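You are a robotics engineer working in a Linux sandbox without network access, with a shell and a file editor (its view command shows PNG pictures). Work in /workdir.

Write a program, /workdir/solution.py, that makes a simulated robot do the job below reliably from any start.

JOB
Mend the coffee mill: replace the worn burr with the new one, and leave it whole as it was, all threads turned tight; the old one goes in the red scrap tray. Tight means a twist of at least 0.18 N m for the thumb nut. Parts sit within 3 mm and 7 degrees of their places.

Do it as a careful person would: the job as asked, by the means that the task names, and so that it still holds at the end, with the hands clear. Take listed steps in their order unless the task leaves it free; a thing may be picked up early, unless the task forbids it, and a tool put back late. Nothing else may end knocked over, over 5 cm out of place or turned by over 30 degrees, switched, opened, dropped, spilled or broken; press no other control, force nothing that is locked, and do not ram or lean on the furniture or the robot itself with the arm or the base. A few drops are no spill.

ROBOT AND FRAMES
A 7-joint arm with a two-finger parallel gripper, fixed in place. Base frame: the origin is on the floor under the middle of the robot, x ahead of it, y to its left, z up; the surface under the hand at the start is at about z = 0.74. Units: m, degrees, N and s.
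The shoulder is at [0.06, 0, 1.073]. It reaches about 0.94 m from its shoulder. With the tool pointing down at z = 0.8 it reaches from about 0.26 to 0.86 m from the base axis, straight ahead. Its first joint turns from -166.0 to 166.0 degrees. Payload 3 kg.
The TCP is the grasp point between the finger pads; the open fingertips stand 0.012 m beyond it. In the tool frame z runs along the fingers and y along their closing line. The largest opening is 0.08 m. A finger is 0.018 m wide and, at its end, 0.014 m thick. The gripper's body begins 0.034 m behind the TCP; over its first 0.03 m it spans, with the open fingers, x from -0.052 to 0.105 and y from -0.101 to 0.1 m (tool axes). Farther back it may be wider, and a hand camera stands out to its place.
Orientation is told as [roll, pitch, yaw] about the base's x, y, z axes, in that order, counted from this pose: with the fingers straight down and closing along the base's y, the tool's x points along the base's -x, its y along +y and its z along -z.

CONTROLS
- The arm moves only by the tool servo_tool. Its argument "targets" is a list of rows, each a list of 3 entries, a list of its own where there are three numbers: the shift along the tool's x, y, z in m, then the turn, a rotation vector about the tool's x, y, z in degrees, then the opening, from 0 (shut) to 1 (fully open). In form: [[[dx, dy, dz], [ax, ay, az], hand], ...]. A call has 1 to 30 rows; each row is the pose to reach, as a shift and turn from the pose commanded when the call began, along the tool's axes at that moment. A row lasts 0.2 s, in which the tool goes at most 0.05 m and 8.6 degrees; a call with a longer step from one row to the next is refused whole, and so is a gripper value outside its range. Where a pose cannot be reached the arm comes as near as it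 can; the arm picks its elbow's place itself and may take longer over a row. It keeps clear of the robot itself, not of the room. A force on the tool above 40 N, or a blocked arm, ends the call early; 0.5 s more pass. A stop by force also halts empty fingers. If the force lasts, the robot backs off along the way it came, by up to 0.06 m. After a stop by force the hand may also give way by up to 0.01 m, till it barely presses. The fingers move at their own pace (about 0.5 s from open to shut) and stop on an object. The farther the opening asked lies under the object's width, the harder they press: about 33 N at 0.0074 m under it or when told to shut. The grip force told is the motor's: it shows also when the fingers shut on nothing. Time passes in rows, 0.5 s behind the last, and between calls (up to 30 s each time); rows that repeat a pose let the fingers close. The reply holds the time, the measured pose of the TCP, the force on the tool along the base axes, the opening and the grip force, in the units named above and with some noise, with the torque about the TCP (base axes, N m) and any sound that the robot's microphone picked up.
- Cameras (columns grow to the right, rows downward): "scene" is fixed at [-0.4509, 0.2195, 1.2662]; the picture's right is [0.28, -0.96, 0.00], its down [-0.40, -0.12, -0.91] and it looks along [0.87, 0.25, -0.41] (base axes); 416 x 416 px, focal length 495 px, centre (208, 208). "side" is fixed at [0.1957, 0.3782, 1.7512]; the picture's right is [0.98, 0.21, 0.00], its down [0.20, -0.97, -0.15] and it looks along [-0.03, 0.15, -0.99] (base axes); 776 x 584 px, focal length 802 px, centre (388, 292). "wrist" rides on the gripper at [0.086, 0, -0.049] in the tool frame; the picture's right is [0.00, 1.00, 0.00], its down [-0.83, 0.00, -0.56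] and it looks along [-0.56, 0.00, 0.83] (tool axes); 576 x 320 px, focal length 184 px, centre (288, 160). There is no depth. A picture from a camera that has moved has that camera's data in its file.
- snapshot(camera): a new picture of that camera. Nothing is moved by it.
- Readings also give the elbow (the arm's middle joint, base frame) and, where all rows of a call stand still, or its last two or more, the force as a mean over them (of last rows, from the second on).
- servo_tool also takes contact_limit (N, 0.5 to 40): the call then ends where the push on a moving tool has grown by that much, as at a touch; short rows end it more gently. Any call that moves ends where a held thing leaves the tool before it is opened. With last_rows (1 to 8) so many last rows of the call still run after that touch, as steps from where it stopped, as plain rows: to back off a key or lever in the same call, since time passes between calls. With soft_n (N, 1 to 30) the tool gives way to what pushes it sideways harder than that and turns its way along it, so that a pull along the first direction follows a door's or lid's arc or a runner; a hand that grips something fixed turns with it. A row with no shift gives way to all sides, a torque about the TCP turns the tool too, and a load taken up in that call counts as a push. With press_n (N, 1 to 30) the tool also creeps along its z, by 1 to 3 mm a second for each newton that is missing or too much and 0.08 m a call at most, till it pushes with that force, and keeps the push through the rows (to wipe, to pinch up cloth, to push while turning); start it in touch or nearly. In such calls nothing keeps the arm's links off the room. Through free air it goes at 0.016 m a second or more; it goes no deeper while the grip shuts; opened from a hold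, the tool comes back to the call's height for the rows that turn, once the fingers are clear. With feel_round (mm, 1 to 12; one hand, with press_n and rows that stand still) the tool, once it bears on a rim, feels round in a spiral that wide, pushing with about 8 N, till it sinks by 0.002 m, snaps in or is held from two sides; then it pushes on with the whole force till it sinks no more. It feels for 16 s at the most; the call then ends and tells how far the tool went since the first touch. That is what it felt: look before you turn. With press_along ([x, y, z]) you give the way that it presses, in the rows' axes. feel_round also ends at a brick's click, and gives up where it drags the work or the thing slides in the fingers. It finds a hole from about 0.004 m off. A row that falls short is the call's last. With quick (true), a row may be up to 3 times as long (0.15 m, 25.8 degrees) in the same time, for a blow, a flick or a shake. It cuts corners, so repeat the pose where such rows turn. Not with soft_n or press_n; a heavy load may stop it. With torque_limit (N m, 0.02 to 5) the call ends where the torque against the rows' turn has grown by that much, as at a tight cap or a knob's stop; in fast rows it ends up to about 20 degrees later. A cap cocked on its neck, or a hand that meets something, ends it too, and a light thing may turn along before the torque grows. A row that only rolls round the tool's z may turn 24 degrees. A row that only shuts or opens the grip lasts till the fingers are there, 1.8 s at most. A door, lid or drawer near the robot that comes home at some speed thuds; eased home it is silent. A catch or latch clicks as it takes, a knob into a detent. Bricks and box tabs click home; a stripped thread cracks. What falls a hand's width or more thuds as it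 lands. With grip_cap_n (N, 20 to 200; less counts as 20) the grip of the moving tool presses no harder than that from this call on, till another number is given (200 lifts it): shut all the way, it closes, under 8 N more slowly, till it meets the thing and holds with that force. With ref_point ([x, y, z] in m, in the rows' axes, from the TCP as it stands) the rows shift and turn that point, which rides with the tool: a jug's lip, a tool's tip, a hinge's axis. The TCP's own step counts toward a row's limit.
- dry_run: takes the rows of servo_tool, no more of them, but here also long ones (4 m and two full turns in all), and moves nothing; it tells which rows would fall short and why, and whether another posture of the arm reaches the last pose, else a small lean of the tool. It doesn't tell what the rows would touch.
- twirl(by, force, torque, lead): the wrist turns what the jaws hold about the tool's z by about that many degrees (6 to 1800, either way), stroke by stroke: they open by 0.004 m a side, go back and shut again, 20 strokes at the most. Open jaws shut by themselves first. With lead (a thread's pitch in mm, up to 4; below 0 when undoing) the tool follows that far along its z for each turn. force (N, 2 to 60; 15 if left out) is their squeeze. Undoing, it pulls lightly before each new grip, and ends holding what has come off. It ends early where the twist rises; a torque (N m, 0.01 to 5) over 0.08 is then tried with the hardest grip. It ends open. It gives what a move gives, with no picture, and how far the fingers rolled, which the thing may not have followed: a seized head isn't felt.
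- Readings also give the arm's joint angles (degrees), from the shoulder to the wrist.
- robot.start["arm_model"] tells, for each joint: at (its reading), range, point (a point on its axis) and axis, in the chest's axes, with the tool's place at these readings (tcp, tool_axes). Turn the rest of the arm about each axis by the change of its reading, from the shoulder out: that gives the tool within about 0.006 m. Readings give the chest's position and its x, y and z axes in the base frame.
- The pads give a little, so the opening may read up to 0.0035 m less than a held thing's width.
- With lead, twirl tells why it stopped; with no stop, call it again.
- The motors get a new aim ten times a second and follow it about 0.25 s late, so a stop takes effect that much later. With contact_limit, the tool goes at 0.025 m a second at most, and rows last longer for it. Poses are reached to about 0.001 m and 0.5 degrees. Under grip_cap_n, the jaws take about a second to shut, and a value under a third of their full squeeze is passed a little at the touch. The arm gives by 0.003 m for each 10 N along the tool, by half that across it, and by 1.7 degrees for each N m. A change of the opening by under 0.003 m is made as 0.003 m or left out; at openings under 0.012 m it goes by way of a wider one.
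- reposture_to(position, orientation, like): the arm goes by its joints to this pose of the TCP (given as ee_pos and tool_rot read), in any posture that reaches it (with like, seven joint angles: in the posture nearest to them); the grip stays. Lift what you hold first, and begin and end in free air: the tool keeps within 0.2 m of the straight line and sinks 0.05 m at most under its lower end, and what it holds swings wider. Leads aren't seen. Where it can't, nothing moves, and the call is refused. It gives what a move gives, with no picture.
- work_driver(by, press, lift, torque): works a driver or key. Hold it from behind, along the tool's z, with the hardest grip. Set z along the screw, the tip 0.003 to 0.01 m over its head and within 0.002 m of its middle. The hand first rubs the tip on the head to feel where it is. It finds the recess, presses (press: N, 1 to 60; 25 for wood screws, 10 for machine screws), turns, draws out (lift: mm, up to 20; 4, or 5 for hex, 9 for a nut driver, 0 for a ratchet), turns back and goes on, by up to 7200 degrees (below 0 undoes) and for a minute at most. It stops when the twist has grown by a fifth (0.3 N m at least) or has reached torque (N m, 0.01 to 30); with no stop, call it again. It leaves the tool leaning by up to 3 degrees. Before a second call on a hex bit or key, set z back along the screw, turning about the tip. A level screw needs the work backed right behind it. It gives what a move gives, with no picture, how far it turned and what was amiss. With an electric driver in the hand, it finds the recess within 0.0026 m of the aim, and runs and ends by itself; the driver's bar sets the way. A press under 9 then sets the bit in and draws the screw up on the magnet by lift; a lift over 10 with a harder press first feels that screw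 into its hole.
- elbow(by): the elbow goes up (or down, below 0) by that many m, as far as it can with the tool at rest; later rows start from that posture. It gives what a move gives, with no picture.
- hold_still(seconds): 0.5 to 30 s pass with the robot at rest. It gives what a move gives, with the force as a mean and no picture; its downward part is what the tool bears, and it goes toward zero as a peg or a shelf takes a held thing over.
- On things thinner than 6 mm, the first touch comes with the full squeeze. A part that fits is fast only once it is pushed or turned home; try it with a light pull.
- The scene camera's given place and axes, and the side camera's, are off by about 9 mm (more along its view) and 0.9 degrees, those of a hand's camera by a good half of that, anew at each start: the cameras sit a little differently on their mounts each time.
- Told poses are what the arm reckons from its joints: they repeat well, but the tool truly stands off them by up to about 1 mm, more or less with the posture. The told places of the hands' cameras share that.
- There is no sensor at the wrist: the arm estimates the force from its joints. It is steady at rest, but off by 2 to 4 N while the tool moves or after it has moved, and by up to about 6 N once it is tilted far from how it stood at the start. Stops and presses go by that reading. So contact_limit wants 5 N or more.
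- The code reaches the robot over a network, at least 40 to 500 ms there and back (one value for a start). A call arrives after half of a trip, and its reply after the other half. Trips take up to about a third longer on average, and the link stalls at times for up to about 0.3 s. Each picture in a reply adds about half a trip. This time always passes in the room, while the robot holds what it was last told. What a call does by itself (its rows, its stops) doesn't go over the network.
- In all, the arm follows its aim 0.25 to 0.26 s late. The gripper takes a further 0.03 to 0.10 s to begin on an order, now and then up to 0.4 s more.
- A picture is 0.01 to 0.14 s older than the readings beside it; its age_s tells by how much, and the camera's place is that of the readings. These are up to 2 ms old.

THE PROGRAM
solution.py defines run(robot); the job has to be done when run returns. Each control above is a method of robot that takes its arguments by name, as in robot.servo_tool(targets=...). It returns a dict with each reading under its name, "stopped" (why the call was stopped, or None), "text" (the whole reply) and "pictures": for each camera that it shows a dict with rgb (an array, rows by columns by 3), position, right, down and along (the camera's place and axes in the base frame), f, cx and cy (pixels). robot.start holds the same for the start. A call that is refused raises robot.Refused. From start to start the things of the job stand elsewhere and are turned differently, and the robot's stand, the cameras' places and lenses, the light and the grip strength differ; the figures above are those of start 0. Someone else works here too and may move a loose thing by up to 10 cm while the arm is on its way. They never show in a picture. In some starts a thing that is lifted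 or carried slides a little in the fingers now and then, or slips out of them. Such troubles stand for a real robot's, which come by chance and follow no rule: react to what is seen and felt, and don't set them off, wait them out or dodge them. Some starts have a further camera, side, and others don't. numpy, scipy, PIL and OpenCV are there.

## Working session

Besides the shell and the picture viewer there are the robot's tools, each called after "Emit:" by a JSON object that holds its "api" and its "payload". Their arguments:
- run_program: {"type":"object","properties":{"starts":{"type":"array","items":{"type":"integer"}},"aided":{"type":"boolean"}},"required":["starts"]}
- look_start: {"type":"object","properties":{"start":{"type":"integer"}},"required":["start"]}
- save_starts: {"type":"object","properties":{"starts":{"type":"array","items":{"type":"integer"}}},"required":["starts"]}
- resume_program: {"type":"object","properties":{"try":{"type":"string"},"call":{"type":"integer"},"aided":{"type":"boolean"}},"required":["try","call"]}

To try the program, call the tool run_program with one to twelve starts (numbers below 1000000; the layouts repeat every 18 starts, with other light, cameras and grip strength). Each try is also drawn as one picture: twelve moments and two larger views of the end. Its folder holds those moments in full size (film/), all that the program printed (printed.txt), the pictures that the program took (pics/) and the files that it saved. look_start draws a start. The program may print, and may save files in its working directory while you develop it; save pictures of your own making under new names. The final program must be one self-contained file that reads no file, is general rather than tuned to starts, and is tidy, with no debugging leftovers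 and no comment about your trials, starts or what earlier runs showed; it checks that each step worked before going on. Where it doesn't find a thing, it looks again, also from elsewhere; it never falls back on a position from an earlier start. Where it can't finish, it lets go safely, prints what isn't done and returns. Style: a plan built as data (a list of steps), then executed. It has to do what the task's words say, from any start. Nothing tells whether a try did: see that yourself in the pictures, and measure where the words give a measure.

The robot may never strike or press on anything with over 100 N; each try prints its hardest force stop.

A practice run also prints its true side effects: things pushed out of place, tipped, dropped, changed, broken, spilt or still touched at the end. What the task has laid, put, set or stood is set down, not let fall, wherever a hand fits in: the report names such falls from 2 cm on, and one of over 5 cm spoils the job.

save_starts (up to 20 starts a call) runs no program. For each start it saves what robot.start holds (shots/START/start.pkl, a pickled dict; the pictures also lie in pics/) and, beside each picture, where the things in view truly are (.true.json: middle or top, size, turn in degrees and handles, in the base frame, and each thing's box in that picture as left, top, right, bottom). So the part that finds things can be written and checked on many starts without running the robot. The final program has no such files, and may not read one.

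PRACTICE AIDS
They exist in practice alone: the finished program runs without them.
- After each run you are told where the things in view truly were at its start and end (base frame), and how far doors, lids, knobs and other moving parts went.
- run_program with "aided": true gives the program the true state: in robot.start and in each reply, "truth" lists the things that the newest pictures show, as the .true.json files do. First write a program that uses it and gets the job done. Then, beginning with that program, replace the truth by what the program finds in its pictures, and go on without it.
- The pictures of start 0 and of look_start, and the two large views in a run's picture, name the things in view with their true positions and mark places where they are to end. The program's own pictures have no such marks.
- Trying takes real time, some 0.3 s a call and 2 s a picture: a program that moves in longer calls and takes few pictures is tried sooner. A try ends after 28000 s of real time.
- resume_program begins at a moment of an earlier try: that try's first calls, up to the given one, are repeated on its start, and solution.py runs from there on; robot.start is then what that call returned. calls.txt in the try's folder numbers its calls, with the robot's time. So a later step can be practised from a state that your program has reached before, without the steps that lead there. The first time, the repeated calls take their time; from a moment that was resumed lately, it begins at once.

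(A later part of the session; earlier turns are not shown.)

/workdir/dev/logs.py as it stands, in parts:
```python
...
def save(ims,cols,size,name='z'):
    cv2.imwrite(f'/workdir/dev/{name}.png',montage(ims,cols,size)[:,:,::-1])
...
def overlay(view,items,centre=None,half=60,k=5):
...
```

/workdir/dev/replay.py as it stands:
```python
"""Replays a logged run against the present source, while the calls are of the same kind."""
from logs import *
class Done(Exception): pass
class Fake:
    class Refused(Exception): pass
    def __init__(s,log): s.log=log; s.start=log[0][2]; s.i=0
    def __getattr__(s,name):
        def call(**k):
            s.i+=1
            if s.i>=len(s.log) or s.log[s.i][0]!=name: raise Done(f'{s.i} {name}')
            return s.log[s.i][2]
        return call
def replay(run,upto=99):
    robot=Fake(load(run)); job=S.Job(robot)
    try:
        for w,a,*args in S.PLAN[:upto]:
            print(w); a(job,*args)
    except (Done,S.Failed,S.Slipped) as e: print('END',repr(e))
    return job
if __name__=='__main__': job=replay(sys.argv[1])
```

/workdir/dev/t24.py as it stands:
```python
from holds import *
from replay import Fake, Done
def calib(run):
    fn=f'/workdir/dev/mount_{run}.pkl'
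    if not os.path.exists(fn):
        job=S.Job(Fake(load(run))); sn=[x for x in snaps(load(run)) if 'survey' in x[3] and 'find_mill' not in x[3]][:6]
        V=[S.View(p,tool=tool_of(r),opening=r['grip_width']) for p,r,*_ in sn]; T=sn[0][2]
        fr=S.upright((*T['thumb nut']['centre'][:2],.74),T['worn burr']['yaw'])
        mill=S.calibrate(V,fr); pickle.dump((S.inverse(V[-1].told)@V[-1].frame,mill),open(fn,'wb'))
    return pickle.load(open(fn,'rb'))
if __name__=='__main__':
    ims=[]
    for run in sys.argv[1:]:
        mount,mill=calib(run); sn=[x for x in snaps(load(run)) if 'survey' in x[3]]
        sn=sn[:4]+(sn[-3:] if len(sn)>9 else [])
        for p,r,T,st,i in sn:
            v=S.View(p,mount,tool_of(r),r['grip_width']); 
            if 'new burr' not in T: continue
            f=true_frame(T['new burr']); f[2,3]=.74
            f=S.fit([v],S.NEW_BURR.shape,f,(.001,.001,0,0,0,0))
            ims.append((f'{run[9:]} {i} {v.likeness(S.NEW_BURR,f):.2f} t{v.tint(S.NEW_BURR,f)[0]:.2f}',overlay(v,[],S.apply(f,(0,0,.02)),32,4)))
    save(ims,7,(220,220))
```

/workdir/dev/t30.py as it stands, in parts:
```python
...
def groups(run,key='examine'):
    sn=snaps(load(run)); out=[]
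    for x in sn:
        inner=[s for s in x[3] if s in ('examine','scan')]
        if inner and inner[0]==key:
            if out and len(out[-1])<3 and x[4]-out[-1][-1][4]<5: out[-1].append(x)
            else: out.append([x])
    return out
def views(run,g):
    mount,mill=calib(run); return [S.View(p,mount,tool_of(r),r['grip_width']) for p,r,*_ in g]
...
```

```bash
cd /workdir; cat src/g_job.py
```

```text
# ----------------------------------------------------------------------------- the job

PLAY = 0.022            # how much wider than a part the fingers open
STROKE = 200            # roll of the wrist in one stroke on the nut
TIGHT = 0.18            # N m on the nut
RIDE = 0.001            # how far the pads are lifted in all as they ride over two ribs of its knurl
LEANS = np.arange(-27, 64, 3)


def standing_grasps(part, frame):
    """(Tool pose, cost) options for a part that stands upright."""
    options = []
    for turn, lean in grid(range(0, 360, 15), (0, -10, 10, -20, 20, -28, 28)):
        off_line = abs(np.sin(np.radians(turn))) * bool(part.symmetry)
        if off_line < 0.6:
            tool = tool_pose(frame[:3, 3] + UP * (part.grip + 0.00012 * abs(lean)), bearing(frame[:3, 0]) + turn, lean)
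            options.append((tool, 0.0006 * abs(lean) + 0.03 * off_line))
    return options


def grasp_turns(axis):
    """Turns of the tool whose closing line runs about square to an axis; a roll serves where none is level."""
    for yaw, lean in grid(bearing(axis) + np.arange(0, 360, 15), LEANS):
        turn = tool_pose((0, 0, 0), yaw, lean)
        _, y, z = axis @ turn[:3, :3]
        roll = 0 if abs(y) < 0.3 else (np.degrees(np.arctan2(-y, z)) + 90) % 180 - 90
        if abs(roll) < 42:
            yield turn @ pose(turn=(roll, 0, 0)), 0.0001 * abs(lean) + 0.001 * abs(roll)


def righting_grasps(part, frame):
    """Options for a part that lies anyhow; the nearer to upright the hand can then set it down, the cheaper."""
    axis, options = frame[:3, 2], []
    shifts = grid((-0.009, -0.006, -0.003, 0, 0.003, 0.006, 0.009), [0], (-0.009, -0.006, -0.003, 0))
    for turn, cost in grasp_turns(axis):
        x, askew, z = axis @ turn[:3, :3]
        tilt_left = np.abs(wrap(np.degrees(np.arctan2(-x, -z)) + LEANS[LEANS < 50])).min()
        for rank, line in enumerate(part.centre_lines(frame)):
            tool = pose(line.mean(0)) @ turn
            across, _, along = np.abs(apply(inverse(tool), line) - shifts[:, None]).T
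            for shift, between_pads in zip(shifts, np.sum((across < 0.009) & (along < FINGERTIP), 0)):
                if between_pads >= 6:
                    options.append((tool @ pose(shift), cost + 0.002 * tilt_left + 0.003 * max(0, 10 - between_pads)
                                    + 0.06 * abs(askew) + 0.3 * np.linalg.norm(shift) + 0.02 * rank))
    return options


class Job:
    """The steps of the plan.  Each may be begun again after a part has slipped."""

    def __init__(self, robot):
        self.arm = Arm(robot)
        self.bench = Bench(self.arm)
        self.sight = Sight(robot, self.bench)
        self.places = self.bench.places
        self.tried = []         # the awkward holds attempted so far

    def survey(self):
        self.sight.survey()

    # Taking

    def plan_grasp(self, part):
        """A stance at a part, the opening for it, and whether that hold also serves to put the part on."""
        bench, frame, opening = self.bench, self.places[part], part.width + PLAY
        options = standing_grasps(part, frame) if tilt_of(frame) < 1 else []
        if part.symmetry:
            to_seat = bench.seats[part] @ inverse(frame)
            options = [(tool, cost + there.cost) for tool, cost in options
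                       if (there := bench.choose([(to_seat @ tool, 0)], opening))]
        if stance := bench.choose(options, opening):
            return stance, opening, True
        others, shut = bench.cloud(without=part), finger_boxes(part.width + 0.002)
        others = np.vstack([others[np.linalg.norm(others - frame[:3, 3], axis=1) < 0.13], -UP])
        options = [(tool, cost + 0.05 * sum(np.abs(tool - before).max() < 0.35 and apart(tool, before) < 0.015
                                            for before in self.tried))
                   for tool, cost in righting_grasps(part, frame) if clearance(tool, shut, others) > 0]
        for opening in (opening, opening - 0.6 * PLAY):
            if stance := bench.choose(options, opening):
                self.tried.append(stance.tool)
                return stance, opening, False
        raise Failed(f"the hand cannot get at the {part.name}")

    def reach_for(self, part, stance, just_found):
        """Brings the open fingers round a part; False if it turns out not to be where it was."""
        arm, before = self.arm, self.places[part]
        self.bench.go(backed(stance.tool, HOVER), stance.swing)
        if self.bench.on_spindle(part):
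            if self.sight.see_on_spindle(part) is None:
                self.bench.lose(part)
        elif tilt_of(before) < 1:
            if not self.sight.spot(part, [self.sight.look()], before[:3, 3], 0.12) and not just_found:
                self.bench.lose(part)
        if part not in self.places:
            return False
        now = self.places[part]
        change = now @ inverse(before) if part.symmetry else pose((now - before)[:3, 3])
        if apart(now, before) > 0.008 or abs(turn_of(change)[2]) > 10:
            return False
        grasp = change @ stance.tool
        arm.line(backed(grasp, HOVER - 0.015))
        if not arm.line(grasp, step=0.005, contact_limit=7) and arm.tool[2, 3] > grasp[2, 3] + 0.002:
            arm.line(backed(grasp, HOVER))
            self.bench.lose(part)
            return False
        return True

    def grip(self, part, force=200):
        """Shuts the fingers on a part; False if they do not read its width."""
        self.arm.set_fingers(0, grip_cap_n=force)
        return abs(self.arm.width - part.width) < 0.003

    def take_up(self, part):
        """Notes the gripped part as the load, squared up between the pads, and lifts it clear; False if it sticks."""
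        arm, bench = self.arm, self.bench
        clear = bench.height + SPINDLE_TOP + 0.025 - self.places[part][2, 3] if bench.on_spindle(part) else 0.04
        hold = inverse(arm.tool) @ self.places.pop(part)
        waist = min((line.mean(0) for line in part.centre_lines(hold)), key=np.linalg.norm)
        square = np.degrees(np.cross(hold[:3, 2], hold[:3, 2] * (1, 0, 1)))
        bench.load, bench.hold, arm.holding = part, pose(waist * (1, 0, 1), square) @ pose(-waist) @ hold, True
        if not arm.line(raised(arm.aim, clear), step=0.008, contact_limit=20):
            self.give_up(part)
        return bench.load is part

    def pick_up(self, part, just_found):
        """Makes one attempt at a part; an awkward hold only serves to stand it on the bare table."""
        stance, opening, serves = self.plan_grasp(part)
        self.arm.set_fingers(opening)
        if not self.reach_for(part, stance, just_found):
            return
        if not self.grip(part):
            self.let_go(opening)
            self.bench.lose(part)
        elif part is NUT and self.sight.finds_nut_reversed():
            self.let_go(opening)
        elif self.take_up(part) and not serves:
            self.set_down(part)

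    def take(self, part):
        """Gets a part into the hand the right way up."""
        for _ in range(10):
            if self.bench.load is part:
                return
            if lost := part not in self.places:
                self.sight.hunt(part)
            if part is NUT and self.bench.on_spindle(part):
                self.unscrew()
            else:
                self.pick_up(part, just_found=lost)
        raise Failed(f"the {part.name} could not be taken")

    # Laying down

    def let_go(self, opening):
        self.arm.set_fingers(opening)
        self.bench.load = None
        self.arm.line(backed(self.arm.aim, HOVER))

    def leave(self, part, place):
        self.places[part] = place
        self.let_go(part.width + PLAY)

    def give_up(self, part):
        """Takes the open hand away from a part that will have to be looked for again."""
        self.bench.lose(part)
        self.let_go(part.width + PLAY)

    def carry(self, goals, above):
        """Brings the load over the best of some (pose, cost) goals, and gives that goal."""
        part, hold = self.bench.load, self.bench.hold
        stance = self.bench.choose([(goal @ inverse(hold), cost) for goal, cost in goals], part.width + PLAY)
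        if not stance:
            raise Failed(f"the hand has no room to put the {part.name} down")
        self.bench.go(raised(stance.tool, above), stance.swing)
        return stance.tool @ hold

    def lower(self, goal, above):
        """Lines the load up over a goal and lowers it till it touches; tells how far short it stays."""
        self.arm.line(raised(goal, above) @ inverse(self.bench.hold), step=0.01)
        self.arm.line(raised(goal, -0.006) @ inverse(self.bench.hold), step=0.003, contact_limit=6)
        return self.shortfall(goal)

    def shortfall(self, goal):
        return (self.arm.tool @ self.bench.hold)[2, 3] - goal[2, 3]

    def rests(self, part):
        """(Pose, cost) of the most upright ways in which the hand can bring its load down on a level top."""
        bench, rests = self.bench, []
        leaned = sorted((part.resting(tool_pose((0, 0, 0), 0, lean) @ bench.hold) for lean in LEANS), key=tilt_of)
        for rest in [np.eye(4)] + leaned:
            if bench.hand_cost(raised(rest, bench.height) @ inverse(bench.hold), part.width, -UP[None]) < np.inf:
                rests.append((rest, 0.002 * tilt_of(rest) + 0.03 * (tilt_of(rest) > 1)))
        return rests[:8]

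    def parking_goals(self, part):
        """(Pose, cost) goals on bare table, well away from its edges and from the other things."""
        bench, goals = self.bench, []
        spots, room = bench.bare[bench.room > 0.03], bench.room[bench.room > 0.03]
        gap = np.min([np.linalg.norm((spots - frame[:3, 3])[:, :2], axis=1) for frame in self.places.values()], 0)
        from_mill = np.linalg.norm(spots - self.places[MILL][:3, 3], axis=1)
        costs = (0.3 * np.maximum(0, 0.08 - room) + 0.2 * np.maximum(0, 0.12 - gap)
                 + 0.1 * np.abs(from_mill - 0.18) + 0.4 * np.maximum(0, 0.18 - bench.leeway(spots)))
        costs[gap < 0.06] = np.inf
        cloud, rests = bench.cloud(), self.rests(part)
        for _ in range(16):
            best = costs.argmin()
            for yaw in range(0, 360, 15):
                turned = upright(spots[best], yaw)
                for rest, cost in rests:
                    points = apply(rest, part.shape.cloud)
                    far_end = apply(turned, apply(rest, part.patch.mean(0)) * (1, 1, 0))
                    if (np.linalg.norm(spots - far_end, axis=1).min() < 0.004
                            and clearance(turned, [(points.min(0), points.max(0))], cloud) > 0.03):
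                        goals.append((turned @ rest, costs[best] + cost))
            costs[np.linalg.norm(spots - spots[best], axis=1) < 0.03] = np.inf
        return goals

    def set_down(self, part):
        """Sets the load down on a bare spot of the table, as near to upright as the hand can."""
        bench = self.bench
        for _ in range(4):
            goal = self.carry(self.parking_goals(part), 0.04)
            self.sight.see_hold()
            if self.lower(goal, 0.012) < 0.008:
                self.leave(part, goal)
                if tilt_of(goal) > 1:
                    bench.lose(part)
                    self.sight.examine(part, goal[:3, 3], 0.025)
                return
            bench.room = np.where(np.linalg.norm(bench.bare - goal[:3, 3], axis=1) < 0.06, 0, bench.room)
            self.arm.line(raised(self.arm.aim, HOVER))
        raise Failed(f"there is no bare spot for the {part.name}")

    def park(self, part):
        self.take(part)
        self.set_down(part)

    def scrap(self, part):
        """Stands a part in the tray."""
        for _ in range(5):
            self.take(part)
            tray = self.places[TRAY]
            goal = self.carry([(tray @ upright((x, y, TRAY_FLOOR), yaw), 0.15 * np.hypot(x, 2 * y))
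                               for x, y, yaw in grid((-0.022, 0, 0.022), (-0.01, 0, 0.01), range(0, 360, 15))], 0.05)
            if not self.sight.spot(TRAY, [self.sight.see_hold()], tray[:3, 3], 0.12):
                self.sight.hunt(TRAY)
            elif apart(self.places[TRAY], tray) < 0.015:
                if self.lower(goal, 0.03) < 0.012:
                    self.leave(part, goal)
                    return
                self.arm.line(raised(self.arm.aim, HOVER))
        raise Failed(f"the {part.name} could not be stood in the tray")

    def put_on(self, part):
        """Slides a part onto the spindle: down to its seat or, for the nut, to the start of the thread."""
        arm, seat = self.arm, self.bench.seats[part]
        rest = raised(seat, THREAD_LENGTH if part is NUT else 0)
        tip = self.bench.height + SPINDLE_TOP - rest[2, 3]
        for radius in (0.004, 0.006, 0.008, 0.008, 0.008):
            self.take(part)
            goal = self.carry([(rest @ upright((0, 0, 0), yaw), 0) for yaw in range(0, 360, part.symmetry or 15)],
                              tip + 0.025)
            self.sight.see_hold()
            if self.lower(goal, tip + 0.008) > 0.0005:
                arm.feel_down(radius)
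            if self.shortfall(goal) > min(tip / 2, 0.01):
                arm.line(raised(arm.aim, tip + 0.025 - self.shortfall(goal)), step=0.008)
                self.set_down(part)
                continue
            self.leave(part, goal)
            if self.sits(part, rest):
                return
        raise Failed(f"the {part.name} does not go onto the spindle")

    def sits(self, part, place):
        """Sees whether a part is on the spindle at the height and turn of this place."""
        if self.sight.see_on_spindle(part) is None:
            self.bench.lose(part)
            return False
        miss = inverse(place) @ self.places[part]
        return miss[2, 3] < 0.004 and (not part.symmetry or abs(turn_of(miss)[2]) < 3.5)

    # The thread

    def find_on_spindle(self, part):
        """Looks again, from elsewhere, for a part that has to be on the spindle."""
        self.sight.hunt(part)
        if not self.bench.on_spindle(part):
            raise Failed(f"the {part.name} has left the spindle")

    def start_stroke(self, sense):
        """Brings the open fingers round the nut, wound up for a stroke; tells how high the nut stands."""
        arm, seat, middle = self.arm, self.bench.seats[NUT], self.arm.kinematics.roll_middle
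        yaw = bearing(seat[:3, 3] - arm.kinematics.shoulder) - middle - sense * STROKE / 2
        start = at_height(tool_pose(seat[:3, 3], yaw), self.places[NUT][2, 3] + NUT.grip)
        arm.set_fingers(NUT.width + 0.015)
        if np.linalg.norm((arm.aim - start)[:3, 3]) < 0.005:
            arm.roll(arm.joints[6] - middle - sense * STROKE / 2)
        else:
            self.bench.go(raised(start, 0.04))
        arm.line(start, step=0.01)
        if self.sight.see_on_spindle(NUT) is None:
            self.find_on_spindle(NUT)
            self.bench.go(raised(start, 0.04))
        if abs(self.places[NUT][2, 3] + NUT.grip - arm.aim[2, 3]) > 0.001:
            arm.line(at_height(start, self.places[NUT][2, 3] + NUT.grip), step=0.01)
        return self.places[NUT][2, 3] - seat[2, 3]

    def turn_nut(self, angle):
        rise = THREAD_PITCH * angle / 360
        self.arm.roll(angle, rise)
        self.places[NUT] = raised(self.places[NUT], rise)

    def unscrew(self):
        """Turns the nut till a light pull finds it free."""
        for _ in range(22):
            rise = self.start_stroke(1)
            if not self.grip(NUT):
                continue
            self.turn_nut(STROKE)
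            if rise > THREAD_LENGTH - 0.001:
                gripped = self.arm.aim
                if self.arm.line(raised(gripped, 0.005), step=0.002, contact_limit=6):
                    self.places[NUT] = raised(self.places[NUT], 0.005)
                    self.take_up(NUT)
                    return
                self.arm.line(gripped)
        raise Failed("the thumb nut does not come off")

    def run_down(self):
        """Spins the nut with a light grip, which slips at its seat, till two strokes hardly sink it."""
        rises = [np.inf, np.inf]
        for _ in range(22):
            rise = self.start_stroke(-1)
            if rises[-2] - 0.6 * THREAD_PITCH < rise < 0.003:
                return
            if self.grip(NUT, force=20):
                self.turn_nut(-STROKE)
                rises.append(rise)
        raise Failed("the thumb nut does not go down its thread")

    def tighten(self):
        """Turns the nut with the hardest grip till the pads ride over its knurl, which takes well over TIGHT."""
        arm = self.arm
        for _ in range(8):
            self.start_stroke(-1)
            widths, twists = [], []
            for _ in range(STROKE // 5 if self.grip(NUT) else 0):
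                self.turn_nut(-5)
                widths.append(arm.width)
                twists.append(arm.twist)
                lifts = np.diff(widths)
                if lifts[lifts > 0.00015].sum() > RIDE and np.ptp(twists) > TIGHT:
                    self.let_go(NUT.width + PLAY)
                    return
        raise Failed("the thumb nut does not get tight")

    # The end

    def check_mill(self):
        self.sight.look_from(self.places[MILL][:3, 3], 0.22, 0)
        for part in (NUT, CRANK):
            if self.sight.see_on_spindle(part) is None:
                self.find_on_spindle(part)
        if abs(turn_of(inverse(self.bench.seats[CRANK]) @ self.places[CRANK])[2]) > 7:
            raise Failed("the crank does not point the way it did")

    def check_scrap(self, part):
        """Sees that the part is still in the tray, and puts it back if it is not."""
        sight, tray = self.sight, self.places[TRAY][:3, 3]
        view = sight.look_from(tray, 0.2, 0)
        if not sight.spot(TRAY, [view], tray, 0.12):
            sight.hunt(TRAY)
        if not sight.spot(part, [view], self.places[TRAY][:3, 3], 0.06):
            sight.hunt(part)
        if not self.bench.in_tray(apply(self.places[part], part.patch)).all():
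            self.scrap(part)

    def withdraw(self):
        """Sets down whatever is held, and takes the open hand up and clear."""
        arm, part = self.arm, self.bench.load
        if part:
            try:
                self.set_down(part)
            except Failed:
                arm.line(at_height(arm.aim, self.bench.height), step=0.01, contact_limit=6)
        arm.set_fingers(max(arm.width, NUT.width) + PLAY / 2)
        arm.line(at_height(arm.aim, max(arm.aim[2, 3], self.bench.height + 0.3)))


PLAN = [
    ("look over the mill and its table", Job.survey),
    ("unscrew the thumb nut", Job.take, NUT),
    ("lay the thumb nut aside", Job.park, NUT),
    ("lay the crank aside", Job.park, CRANK),
    ("stand the worn burr in the scrap tray", Job.scrap, WORN_BURR),
    ("put the new burr on", Job.put_on, NEW_BURR),
    ("put the crank on", Job.put_on, CRANK),
    ("put the thumb nut on", Job.put_on, NUT),
    ("run the thumb nut down", Job.run_down),
    ("tighten the thumb nut", Job.tighten),
    ("check the mill", Job.check_mill),
    ("check the scrap tray", Job.check_scrap, WORN_BURR),
]


def perform(job, action, arguments):
    """Does one step, and begins it again whenever the held part slips out."""
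    for _ in range(6):
        try:
            return action(job, *arguments)
        except Slipped:
            print(f"The {job.bench.load.name} slipped out of the fingers.")
            job.give_up(job.bench.load)
    raise Failed("the part keeps slipping out")


def run(robot):
    job = Job(robot)
    for index, (_, action, *arguments) in enumerate(PLAN):
        try:
            perform(job, action, arguments)
        except (Failed, robot.Refused) as trouble:
            print(f"Stopped, as {trouble}. Not done: {'; '.join(step[0] for step in PLAN[index:])}.")
            break
    else:
        print("The mill has its new burr, and the worn one is in the scrap tray.")
    try:
        perform(job, Job.withdraw, ())
    except (Failed, robot.Refused) as trouble:
        print(f"The hand is not clear, as {trouble}.")
```

```bash
cd /workdir/dev; cat logs.py t33.py t43.py t48.py t49.py drops.py trace.py rec.py
```

```text
import pickle,glob,sys,numpy as np,cv2
sys.path.insert(0,'/workdir/dev'); sys.path.insert(0,'/workdir')
from mont import grid as montage
def load(d): return pickle.load(open(f'/workdir/runs/{d}/log.pkl','rb'))
def snaps(log,cam='wrist'):
    """(picture, last reading, truth, stack, call number)"""
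    out=[]; last=log[0][2]
    for i,(n,k,r) in enumerate(log):
        if 'ee_pos' in r: last=r
        if n=='snapshot' and cam in r.get('pictures',{}):
            out.append((r['pictures'][cam],last,{x['name']:x for x in r.get('truth',[])},k['stack'],i))
    return out
def save(ims,cols,size,name='z'):
    cv2.imwrite(f'/workdir/dev/{name}.png',montage(ims,cols,size)[:,:,::-1])
def build(*extra):
    import types
    src=''.join(open(f).read() for f in sorted(glob.glob('/workdir/src/*.py')))
    m=types.ModuleType('sol'); sys.modules['sol']=m; open('/tmp/sol.py','w').write(src); exec(compile(src,'/tmp/sol.py','exec'),m.__dict__); return m
S=build()
def tool_of(r):
    f=S.pose(r['ee_pos']); f[:3,:3]=S.Rotation.from_euler('xyz',r['tool_rot'],degrees=True).as_matrix(); return f@S.FINGERS_DOWN
def overlay(view,items,centre=None,half=60,k=5):
    im=(np.clip(view.rgb,0,1)*255).astype(np.uint8)
    if centre is None: u0=v0=0
    else:
        u0,v0=(view.project(np.array(centre))-half).round().astype(int)
        im=cv2.getRectSubPix(im,(2*half+1,2*half+1),(float(u0+half),float(v0+half)))
    im=cv2.resize(im,None,fx=k,fy=k,interpolation=cv2.INTER_CUBIC)
    for shape,frame in items:
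        p,t=view.outline(shape,frame)
        for u in (view.project(p)-(u0,v0)+.5)*k:
            if abs(u).max()<5000: cv2.circle(im,(int(u[0]),int(u[1])),1,(0,255,255),-1)
    return im
"""offline examine on logged views"""
from t30 import *
import time,re
def job_for(run,T,part):
    mount,mill=calib(run); job=S.Job(Fake(load(run))); P=job.places; P[S.MILL]=mill
    job.bench.seats={p:S.raised(mill,p.seat) for p in (S.NUT,S.CRANK,S.WORN_BURR,S.NEW_BURR)}
    allT={}
    for n,k,r in load(run):
        for x in r.get('truth') or []:
            if x['name']=='scrap': allT['scrap']=x
    x=T.get('scrap') or allT['scrap']; P[S.TRAY]=S.upright((*x['top'][:2],.74),x['yaw'])
    for n,p in N.items():
        if p is not part and n in T and T[n]['tilt']<3: P[p]=true_frame(T[n])
    return job
_bf=S.best_first; last=[[]]
def bf(s):
    r=_bf(s); last[0]=r; return r
S.best_first=bf
def test(run,name,only=None):
    part=N[name]
    for g in groups(run):
        if only and g[0][4] not in only: continue
        T={}
        for x in g: T.update(x[2])
        c=np.mean([x[1]['ee_pos'] for x in g],0)-(0,0,.1); x=T.get(name)
        job=job_for(run,T,part); V=views(run,g); job.sight.look_round=lambda *a:V
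        t=time.time(); ok=job.sight.examine(part,c,.06 if c[2]>.82 else .025)
        f=job.places.get(part); mid=(part.shape.cloud.min(0)+part.shape.cloud.max(0))/2
        print(run,g[0][4],ok,[(round(float(a),2),round(S.tilt_of(f))) for a,f in last[0][:3]],f is not None and np.round(S.apply(f,mid),3),x and (x['centre'],x['tilt'],'d %.3f'%np.linalg.norm(c[:2]-x['centre'][:2])),'%.0fs'%(time.time()-t),flush=True)
if __name__=='__main__': test(sys.argv[1],sys.argv[2],[int(a) for a in sys.argv[3:]])
from t33 import *
ims=[]
for run,name,half in (('016_start49','new burr',70),('016_start56','mill crank',90),('016_start62','thumb nut',30)):
    gs=groups(run); print(run,[g[0][4] for g in gs])
    g=gs[0]
    T={}
    for x in g: T.update(x[2])
    for v in views(run,g):
        ims.append((run,overlay(v,[],T[name]['centre'],half,3)))
save(ims,3,(400,400))
from t44 import *
def job_at(run):
    bare,room,mill,P,parks=state(run); job=S.Job(Fake(load(run))); b=job.bench; b.bare,b.room=bare,room
    job.places[S.MILL]=mill
    for t,th in (('L',S.LEAFLET),('T',S.TRAY),('B',S.NEW_BURR)):
        if t in P: job.places[th]=P[t]
    txt=open(f'/workdir/runs/{run}/printed.txt').read()
    y=[x for n,k,r in load(run) for x in (r.get('truth') or []) if x['name']=='mill crank'][0]['yaw']
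    b.seats={p:S.raised(mill,p.seat) for p in (S.NUT,S.CRANK,S.WORN_BURR,S.NEW_BURR)}
    b.seats[S.CRANK]=S.upright(b.seats[S.CRANK][:3,3],y)
    job.places.update({p:b.seats[p] for p in (S.NUT,S.CRANK,S.WORN_BURR)})
    job.sight.mount=calib(run)[0]
    return job,parks
if __name__=='__main__':
  ims=[]
  for run in RUNS:
    job,old=job_at(run); b=job.bench; mill=job.places[S.MILL]; new=[]; txt=''
    for part in (S.NUT,S.CRANK):
        st,op,ok=job.plan_grasp(part); b.hold=S.inverse(st.tool)@job.places.pop(part); b.load=part
        s=b.choose([(g@S.inverse(b.hold),c) for g,c in job.parking_goals(part)],op)
        job.places[part]=s.tool@b.hold; b.load=None; new.append(s.tool[:3,3])
    back=[job.plan_grasp(p) for p in (S.CRANK,S.NUT)]
    print(run,'old',np.round(b.leeway(np.array(old)),2),'new',np.round(b.leeway(np.array(new)),2),[(round(x[0].cost,3),x[2]) for x in back],flush=True)
    im=np.zeros((400,400,3),np.uint8); px=lambda p:(200+(np.asarray(p)[...,:2]-mill[:2,3])*(500,-500)).round().astype(int)
    for u,r in zip(px(b.bare),b.leeway(b.bare)): im[u[1]-1:u[1]+1,u[0]-1:u[0]+1]=int(60+np.clip(r,0,.18)*900)
    for th,f in job.places.items():
        for u in px(S.apply(f,th.shape.cloud)): cv2.circle(im,tuple(map(int,u)),0,{S.NUT:(255,255,0),S.CRANK:(0,200,0),S.TRAY:(255,0,0),S.NEW_BURR:(0,255,255)}.get(th,(0,0,255)),-1)
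    ims.append((run,im))
  save(ims,6,(260,260))
from t48 import *
run,name=sys.argv[1:3]; part=N[name]
job,_=job_at(run); g=groups(run)[0]; T={}
for x in g: T.update(x[2])
fn=f'/tmp/pose_{run}.pkl'
for n,p in N.items():
    job.places.pop(p,None)
    if p is not part and n in T: job.places[p]=true_frame(T[n])
if not os.path.exists(fn):
    V=views(run,g); job.sight.look_round=lambda *a:V
    job.sight.examine(part,job.places[S.MILL][:3,3]+(0,0,.11),.06); pickle.dump(job.places[part],open(fn,'wb'))
job.places[part]=pickle.load(open(fn,'rb'))
for k in range(3):
    t=time.time(); st,op,ok=job.plan_grasp(part); R=st.tool
    print('cost %.3f op %.3f'%(st.cost,op),'roll %.0f lean %.0f'%(np.degrees(np.arcsin(R[2,1])),np.degrees(np.arcsin(R[2,0]))),'yaw %.0f'%S.bearing(R[:3,0]),np.round(R[:3,3],3),'axis in tool',np.round(job.places[part][:3,2]@R[:3,:3],2),'%.0fs'%(time.time()-t),flush=True)
    if k==0:
        job.bench.hold=S.inverse(R)@job.places[part]; print([(round(S.tilt_of(r)),round(c,3)) for r,c in job.rests(part)])


# ---- practice only: drop tests
import time as _t
_T0 = _t.time(); _rng = []
class _Abort(Exception): pass
def _true(part):
    name = {'crank': 'mill crank'}.get(part.name, part.name)
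    for x in (_J[0].arm.reading.get('truth') or []):
        if x['name'] == name: return x
_scan = Sight.scan; _scans = [0]
def _sc(self, thing, spot):
    _scans[0] += 1
    if _scans[0] > 5: raise Failed('harness: too many scans')
    return _scan(self, thing, spot)
Sight.scan = _sc
_pick = Job.pick_up; _picks = [0]
def _pk_(self, part, just_found):
    _picks[0] += 1
    if _picks[0] > 6 or _t.time() - _T0 > 6500: raise Failed('harness: too many picks or too late')
    return _pick(self, part, just_found)
Job.pick_up = _pk_
def drop(job, part, near):
    if not _rng: _rng.append(np.random.default_rng(int(abs(job.places[MILL][0, 3]) * 1e7) % 100000))
    rng = _rng[0]; mill = job.places[MILL][:3, 3]
    if _t.time() - _T0 > 5000: return
    job.take(part)
    for _ in range(30):
        r = rng.uniform(0.015, 0.06) if near else rng.uniform(0.05, 0.12)
        az = rng.uniform(0, 360); yaw = rng.uniform(0, 360)
        at = mill + r * heading(az) + UP * (0.185 - 0.45 * r)
        if job.bench.leeway(at[None])[0] < 0.1: continue
        try:
            job.carry([(upright(at, yaw + d), 1e-4 * d) for d in range(0, 360, 30)], 0); break
        except Failed: pass
    job.arm.set_fingers(part.width + 0.012); job.give_up(part); job.sight.robot.hold_still(seconds=1.5)
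    job.arm.set_fingers(part.width + PLAY)
    x = _true(part); print('DROP %s r %.3f ->' % (part.name, r), x and ('r %.3f z %.3f t%s' % (np.linalg.norm(np.subtract(x['centre'], mill)[:2]), x['centre'][2] - .74, x['tilt'])))
    if x and x['centre'][2] < .7: raise Failed('harness: floor')
    job.take(part); print('  RECOVERED real %.0f' % (_t.time() - _T0))
def _group(part, nears, after):
    def drops(job):
        try:
            for near in nears:
                _scans[0] = _picks[0] = 0
                perform(job, drop, (part, near))
            _scans[0] = _picks[0] = 0
            perform(job, after, (part,))
        except Failed as e:
            print('\nGROUP FAILED', part.name, e, _truth(part))
            if job.bench.load: perform(job, Job.withdraw, ())
        _scans[0] = _picks[0] = 0
    return drops
PLAN = PLAN[:2] + [('nut', _group(NUT, (1, 0), Job.park)), ('crank', _group(CRANK, (1, 0), Job.park)), PLAN[4],
                   ('burr', _group(NEW_BURR, (1, 0, 1), Job.put_on))]


# ---- practice only: tracing
def _fmt(x):
    if isinstance(x, Thing): return x.name
    if isinstance(x, np.ndarray) and x.shape == (4, 4): return '(%.4f %.4f %.4f t%.0f y%.0f)' % (*x[:3, 3], tilt_of(x), bearing(x[:3, 0]))
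    if isinstance(x, (float, np.floating)): return '%.4f' % x
    if isinstance(x, Stance): return 'stance %.3f sw%d lean%.0f %s' % (x.cost, x.swing, np.degrees(np.arcsin(x.tool[2, 0])), np.round(x.tool[:3, 3], 3))
    return str(x)
_J = []
def _truth(part):
    name = {'crank': 'mill crank', 'scrap tray': 'red scrap tray', 'leaflet stand': 'fermenting jar leaflet'}.get(part.name, part.name)
    for x in (_J[0].arm.reading.get('truth') or []):
        if x['name'] == name: return 'TRUE c%s t%s y%s' % (x['centre'], x['tilt'], x['yaw'])
    return ''
def _wrap(cls, name, show):
    f = getattr(cls, name)
    def g(self, *a, **k):
        pre = getattr(getattr(self, 'bench', None), 'hold', None)
        r = f(self, *a, **k)
        t = show(self, a, r, pre)
        if t: print('  ' + t)
        return r
    g.__name__ = name; setattr(cls, name, g)
def _centre(p, f): return np.round(apply(f, (p.shape.cloud.min(0) + p.shape.cloud.max(0)) / 2), 4)
_init = Job.__init__
def _i(self, robot): _init(self, robot); _J[:] = [self]
Job.__init__ = _i
_bf = best_first; _last = [[]]
def best_first(s):
    r = _bf(s); _last[0] = r; return r
def _top(): return str([(round(float(a), 2), round(tilt_of(f))) for a, f in _last[0][:3]])
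_wrap(Sight, 'spot', lambda s, a, r, p: 'spot %s %s %s %s' % (a[0].name, _top(), _fmt(s.places.get(a[0])) if r else 'NO', '' if r else _truth(a[0])))
_wrap(Sight, 'lying', lambda s, a, r, p: a[3] > 0.1 and 'lying %s %s %s' % (a[0].name, _top(), r and _fmt(r[0][1])))
_wrap(Sight, 'examine', lambda s, a, r, p: 'examine %s %s %s %s' % (a[0].name, _top(), (_fmt(s.places[a[0]]), _centre(a[0], s.places[a[0]])) if r else 'NO', _truth(a[0])))
_wrap(Sight, 'see_hold', lambda s, a, r, p: np.abs(s.bench.hold - p).max() > 1e-6 and 'hold moved %s %s' % (np.round((s.bench.hold - p)[:3, 3] * 1e3, 1), np.round(turn_of(s.bench.hold @ inverse(p)), 1)))
_rises = []
def _sos(s, a, r, p):
    import sys
    if sys._getframe(2).f_code.co_name == 'start_stroke' and r is not None: print('%.1f' % (r * 1e3), end=' '); return
    return 'on spindle %s %s %s' % (a[0].name, None if r is None else round(r * 1e3, 1), '' if r is None or not a[0].symmetry else round(turn_of(inverse(s.bench.seats[a[0]]) @ s.places[a[0]])[2], 1))
_wrap(Sight, 'see_on_spindle', _sos)
def _ch(s, a, r, p):
    import sys
    return sys._getframe(2).f_code.co_name != 'look_from' and len(a[0]) != 1 and '%s %s' % (sys._getframe(2).f_code.co_name, _fmt(r))
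_wrap(Bench, 'choose', _ch)
_wrap(Job, 'lower', lambda s, a, r, p: 'short %.1f (goal tilt %.0f)' % (r * 1e3, tilt_of(a[0])))
_wrap(Arm, 'feel_down', lambda s, a, r, p: 'felt z%.4f %s' % (s.tool[2, 3] - _J[0].bench.height, (s.reading['stopped'] or '')[18:60]))
_wrap(Job, 'grip', lambda s, a, r, p: not r and 'grip missed %.4f' % s.arm.width)
_wrap(Job, 'reach_for', lambda s, a, r, p: not r and 'reach_for False %s' % (s.arm.reading['stopped'] or '')[:40])
def _tn(s, a, r, p):
    if abs(a[0]) < 10: print(int(np.clip(round((s.arm.width - .0244) * 1e4), 0, 9)), end='')
_wrap(Job, 'turn_nut', _tn)
_lose = Bench.lose
def _l(self, thing):
    if thing is self.load and not self.arm.holding: print('  SLIP %s at %.3f from mill, z %.3f clock %s %s' % (thing.name, apart(self.arm.tool, self.places[MILL]), self.arm.tool[2, 3] - self.height, self.arm.reading['clock'], _truth(thing)))
    _lose(self, thing)
Bench.lose = _l
_perform = perform
def perform(job, action, arguments):
    print('\n#', action.__name__, *map(_fmt, arguments), job.arm.reading['clock'], end=' ')
    return _perform(job, action, arguments)


# ---- practice only: record all replies
import pickle as _pk, time as _tm
class _Rec:
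    def __init__(s, robot):
        s._r = robot; s.start = robot.start; s.Refused = robot.Refused; s.log = [('start', {}, robot.start)]; s.tag = ''
    def __getattr__(s, name):
        f = getattr(s._r, name)
        def call(**k):
            import sys
            fr = sys._getframe(1); st = []
            while fr and len(st) < 7:
                st.append(fr.f_code.co_name); fr = fr.f_back
            try:
                r = f(**k)
            except s.Refused as e:
                s.log.append((name, dict(k, stack=st), {'refused': str(e)})); print('REFUSED', name, e); raise
            s.log.append((name, dict(k, stack=st), r))
            return r
        return call
_run = run
def run(robot):
    rec = _Rec(robot); t = _tm.time(); c = _tm.process_time()
    try:
        _run(rec)
    finally:
        _pk.dump(rec.log, open('log.pkl', 'wb')); print('real %.0f s, cpu %.0f s' % (_tm.time() - t, _tm.process_time() - c))
```

```bash
cd /workdir/dev; cat t30.py; ls ../runs/017_start1 ../runs/017_start2 | head -30; grep -v '^$' ../runs/017_start1/printed.txt | cut -c1-220 | head -80
```

```text
"""groups of examine views with the truth"""
from t24 import *
def groups(run,key='examine'):
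    sn=snaps(load(run)); out=[]
    for x in sn:
        inner=[s for s in x[3] if s in ('examine','scan')]
        if inner and inner[0]==key:
            if out and len(out[-1])<3 and x[4]-out[-1][-1][4]<5: out[-1].append(x)
            else: out.append([x])
    return out
def views(run,g):
    mount,mill=calib(run); return [S.View(p,mount,tool_of(r),r['grip_width']) for p,r,*_ in g]
if __name__=='__main__':
    for run in ('013_start18','013_start20'):
        for g in groups(run):
            T=g[-1][2]; c=np.mean([x[1]['ee_pos'] for x in g],0); x=T.get('mill crank')
            if x and np.linalg.norm(c[:2]-x['centre'][:2])<.06: print(run,g[0][4],len(g),np.round(c,3),x['centre'],x['tilt'],x['yaw'])
    print(T['mill crank'])
    P=S.CRANK.shape.cloud; com=np.array([.019,0,.007])
    from scipy.spatial import ConvexHull
    H=ConvexHull(P); seen=[]
    for eq,tri in zip(H.equations,H.simplices):
        n=eq[:3]; h=-(n@com+eq[3]); q=com+h*n
        A=P[tri]; w=np.linalg.lstsq(np.vstack([A.T,np.ones(3)]),np.r_[q,1],rcond=None)[0]
        if (w>=0).all(): print('up',np.round(-n,2),'tilt %.0f h %.1f'%(np.degrees(np.arccos(-n[2])),h*1e3))
../runs/017_start1:
calls.txt
film
film.png
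log.pkl
pics
printed.txt
solution.py

../runs/017_start2:
calls.txt
film
film.png
log.pkl
pics
printed.txt
solution.py
# survey 0.0   spot mill [(0.61, 0), (0.32, 0), (0.3, 0)] (0.5196 0.5676 0.7400 t0 y45) 
  spot leaflet stand [(0.78, 0), (0.35, 0), (0.3, 0)] (0.7139 0.7796 0.7408 t0 y45) 
  spot scrap tray [(0.76, 0), (0.41, 0), (0.22, 0)] (0.5829 0.4151 0.7408 t0 y23) 
  spot new burr [(0.53, 0), (0.26, 0), (0.24, 0)] (0.3484 0.6623 0.7408 t0 y0) 
# take thumb nut 42.8 0.1 0.7 1.4 1.8 2.6 3.2 4.1 4.6 5.5 6.2 7.0 
# drops 180.3 
# drop thumb nut 1 180.3   carry stance 0.000 sw0 lean0 [0.508 0.584 0.929]
  SLIP thumb nut at 0.024 from mill, z 0.188 clock 186.2 TRUE c[0.516, 0.584, 0.841] t104 y-169.0
DROP thumb nut r 0.024 -> r 0.019 z 0.101 t104
  examine thumb nut [(0.12, 90), (0.1, 105)] NO TRUE c[0.516, 0.584, 0.841] t104 y-169.0
  lying thumb nut [(0.3, 90), (0.22, 90), (0.21, 90)] (0.5799 0.6604 0.7534 t90 y-65)
  lying thumb nut [(0.14, 90), (0.09, 0), (0.04, 90)] (0.2878 0.4615 0.7534 t90 y133)
  lying thumb nut [(0.07, 180), (0.07, 180), (0.06, 0)] (0.4874 0.5386 0.7558 t180 y180)
  lying thumb nut [(0.24, 90), (0.2, 90), (0.15, 0)] (0.6457 0.6262 0.7534 t90 y133)
  lying thumb nut [(0.27, 90), (0.26, 90), (0.22, 90)] (0.5812 0.6626 0.7534 t90 y114)
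GROUP FAILED thumb nut harness: too many scans TRUE c[0.516, 0.584, 0.841] t104 y-169.0
# drops 332.5 
# drop crank 1 332.5   plan_grasp stance 0.011 sw0 lean-0 [0.524 0.566 0.882]
  on spindle crank -1.2 -0.0
  carry stance 0.003 sw0 lean-0 [0.494 0.533 0.919]
  SLIP crank at 0.046 from mill, z 0.179 clock 370.0 TRUE c[0.516, 0.366, 0.778] t19 y49.0
DROP crank r 0.046 -> r 0.192 z 0.008 t163
  examine crank [(0.24, 73), (0.24, 70), (0.21, 90)] NO TRUE c[0.473, 0.381, 0.748] t163 y71.0
  lying crank [(0.3, 90), (0.29, 168), (0.27, 168)] (0.5984 0.4584 0.7560 t90 y-165)
  lying crank [(0.31, 0), (0.28, 168), (0.27, 168)] (0.4618 0.3481 0.7408 t0 y49)
  lying crank [(0.38, 73), (0.34, 90), (0.34, 0)] (0.5509 0.6406 0.7508 t73 y26)
  lying crank [(0.42, 90), (0.37, 90), (0.32, 90)] (0.5774 0.8238 0.7520 t90 y46)
  examine crank [(0.49, 91), (0.39, 90), (0.37, 89)] NO TRUE c[0.473, 0.381, 0.748] t163 y71.0
  lying crank [(0.35, 73), (0.32, 0), (0.31, 73)] (0.2739 0.7718 0.7508 t73 y-145)
GROUP FAILED crank harness: too many scans TRUE c[0.473, 0.381, 0.748] t163 y71.0
# scrap worn burr 650.8 Stopped, as harness: too many picks or too late. Not done: stand the worn burr in the scrap tray; burr.
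# withdraw 650.8 
real 6544 s, cpu 1852 s
```

```bash
cd /workdir/dev; cat > t50.py <<'EOF'
from t33 import *
ims=[]
for run in ('017_start1','017_start2','017_start4','017_start6','017_start8','017_start10'):
    gs=groups(run)
    for g in gs:
        T={}
        for x in g: T.update(x[2])
        x=T.get('thumb nut')
        if x and x['centre'][2]>.82 and x['centre'][2]<.87:
            print(run,g[0][4],x['centre'],x['tilt'],x['yaw'],len(g))
            for v in views(run,g): ims.append((run[4:],overlay(v,[],x['centre'],32,4)))
            break
save(ims,6,(260,260))
EOF
python t50.py; grep -n "true_frame" -A14 t24.py | head -50
```

```text
017_start1 104 [0.516, 0.584, 0.841] 104 -169.0 3
017_start2 103 [0.406, 0.49, 0.838] 25 -15.0 3
017_start4 102 [0.377, 0.516, 0.842] 108 -152.0 3
017_start6 104 [0.361, 0.555, 0.845] 151 -136.0 3
017_start8 103 [0.397, 0.463, 0.842] 103 -121.0 3
017_start10 104 [0.647, 0.419, 0.841] 104 67.0 3
19:            f=true_frame(T['new burr']); f[2,3]=.74
20-            f=S.fit([v],S.NEW_BURR.shape,f,(.001,.001,0,0,0,0))
21-            ims.append((f'{run[9:]} {i} {v.likeness(S.NEW_BURR,f):.2f} t{v.tint(S.NEW_BURR,f)[0]:.2f}',overlay(v,[],S.apply(f,(0,0,.02)),32,4)))
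22-    save(ims,7,(220,220))
```

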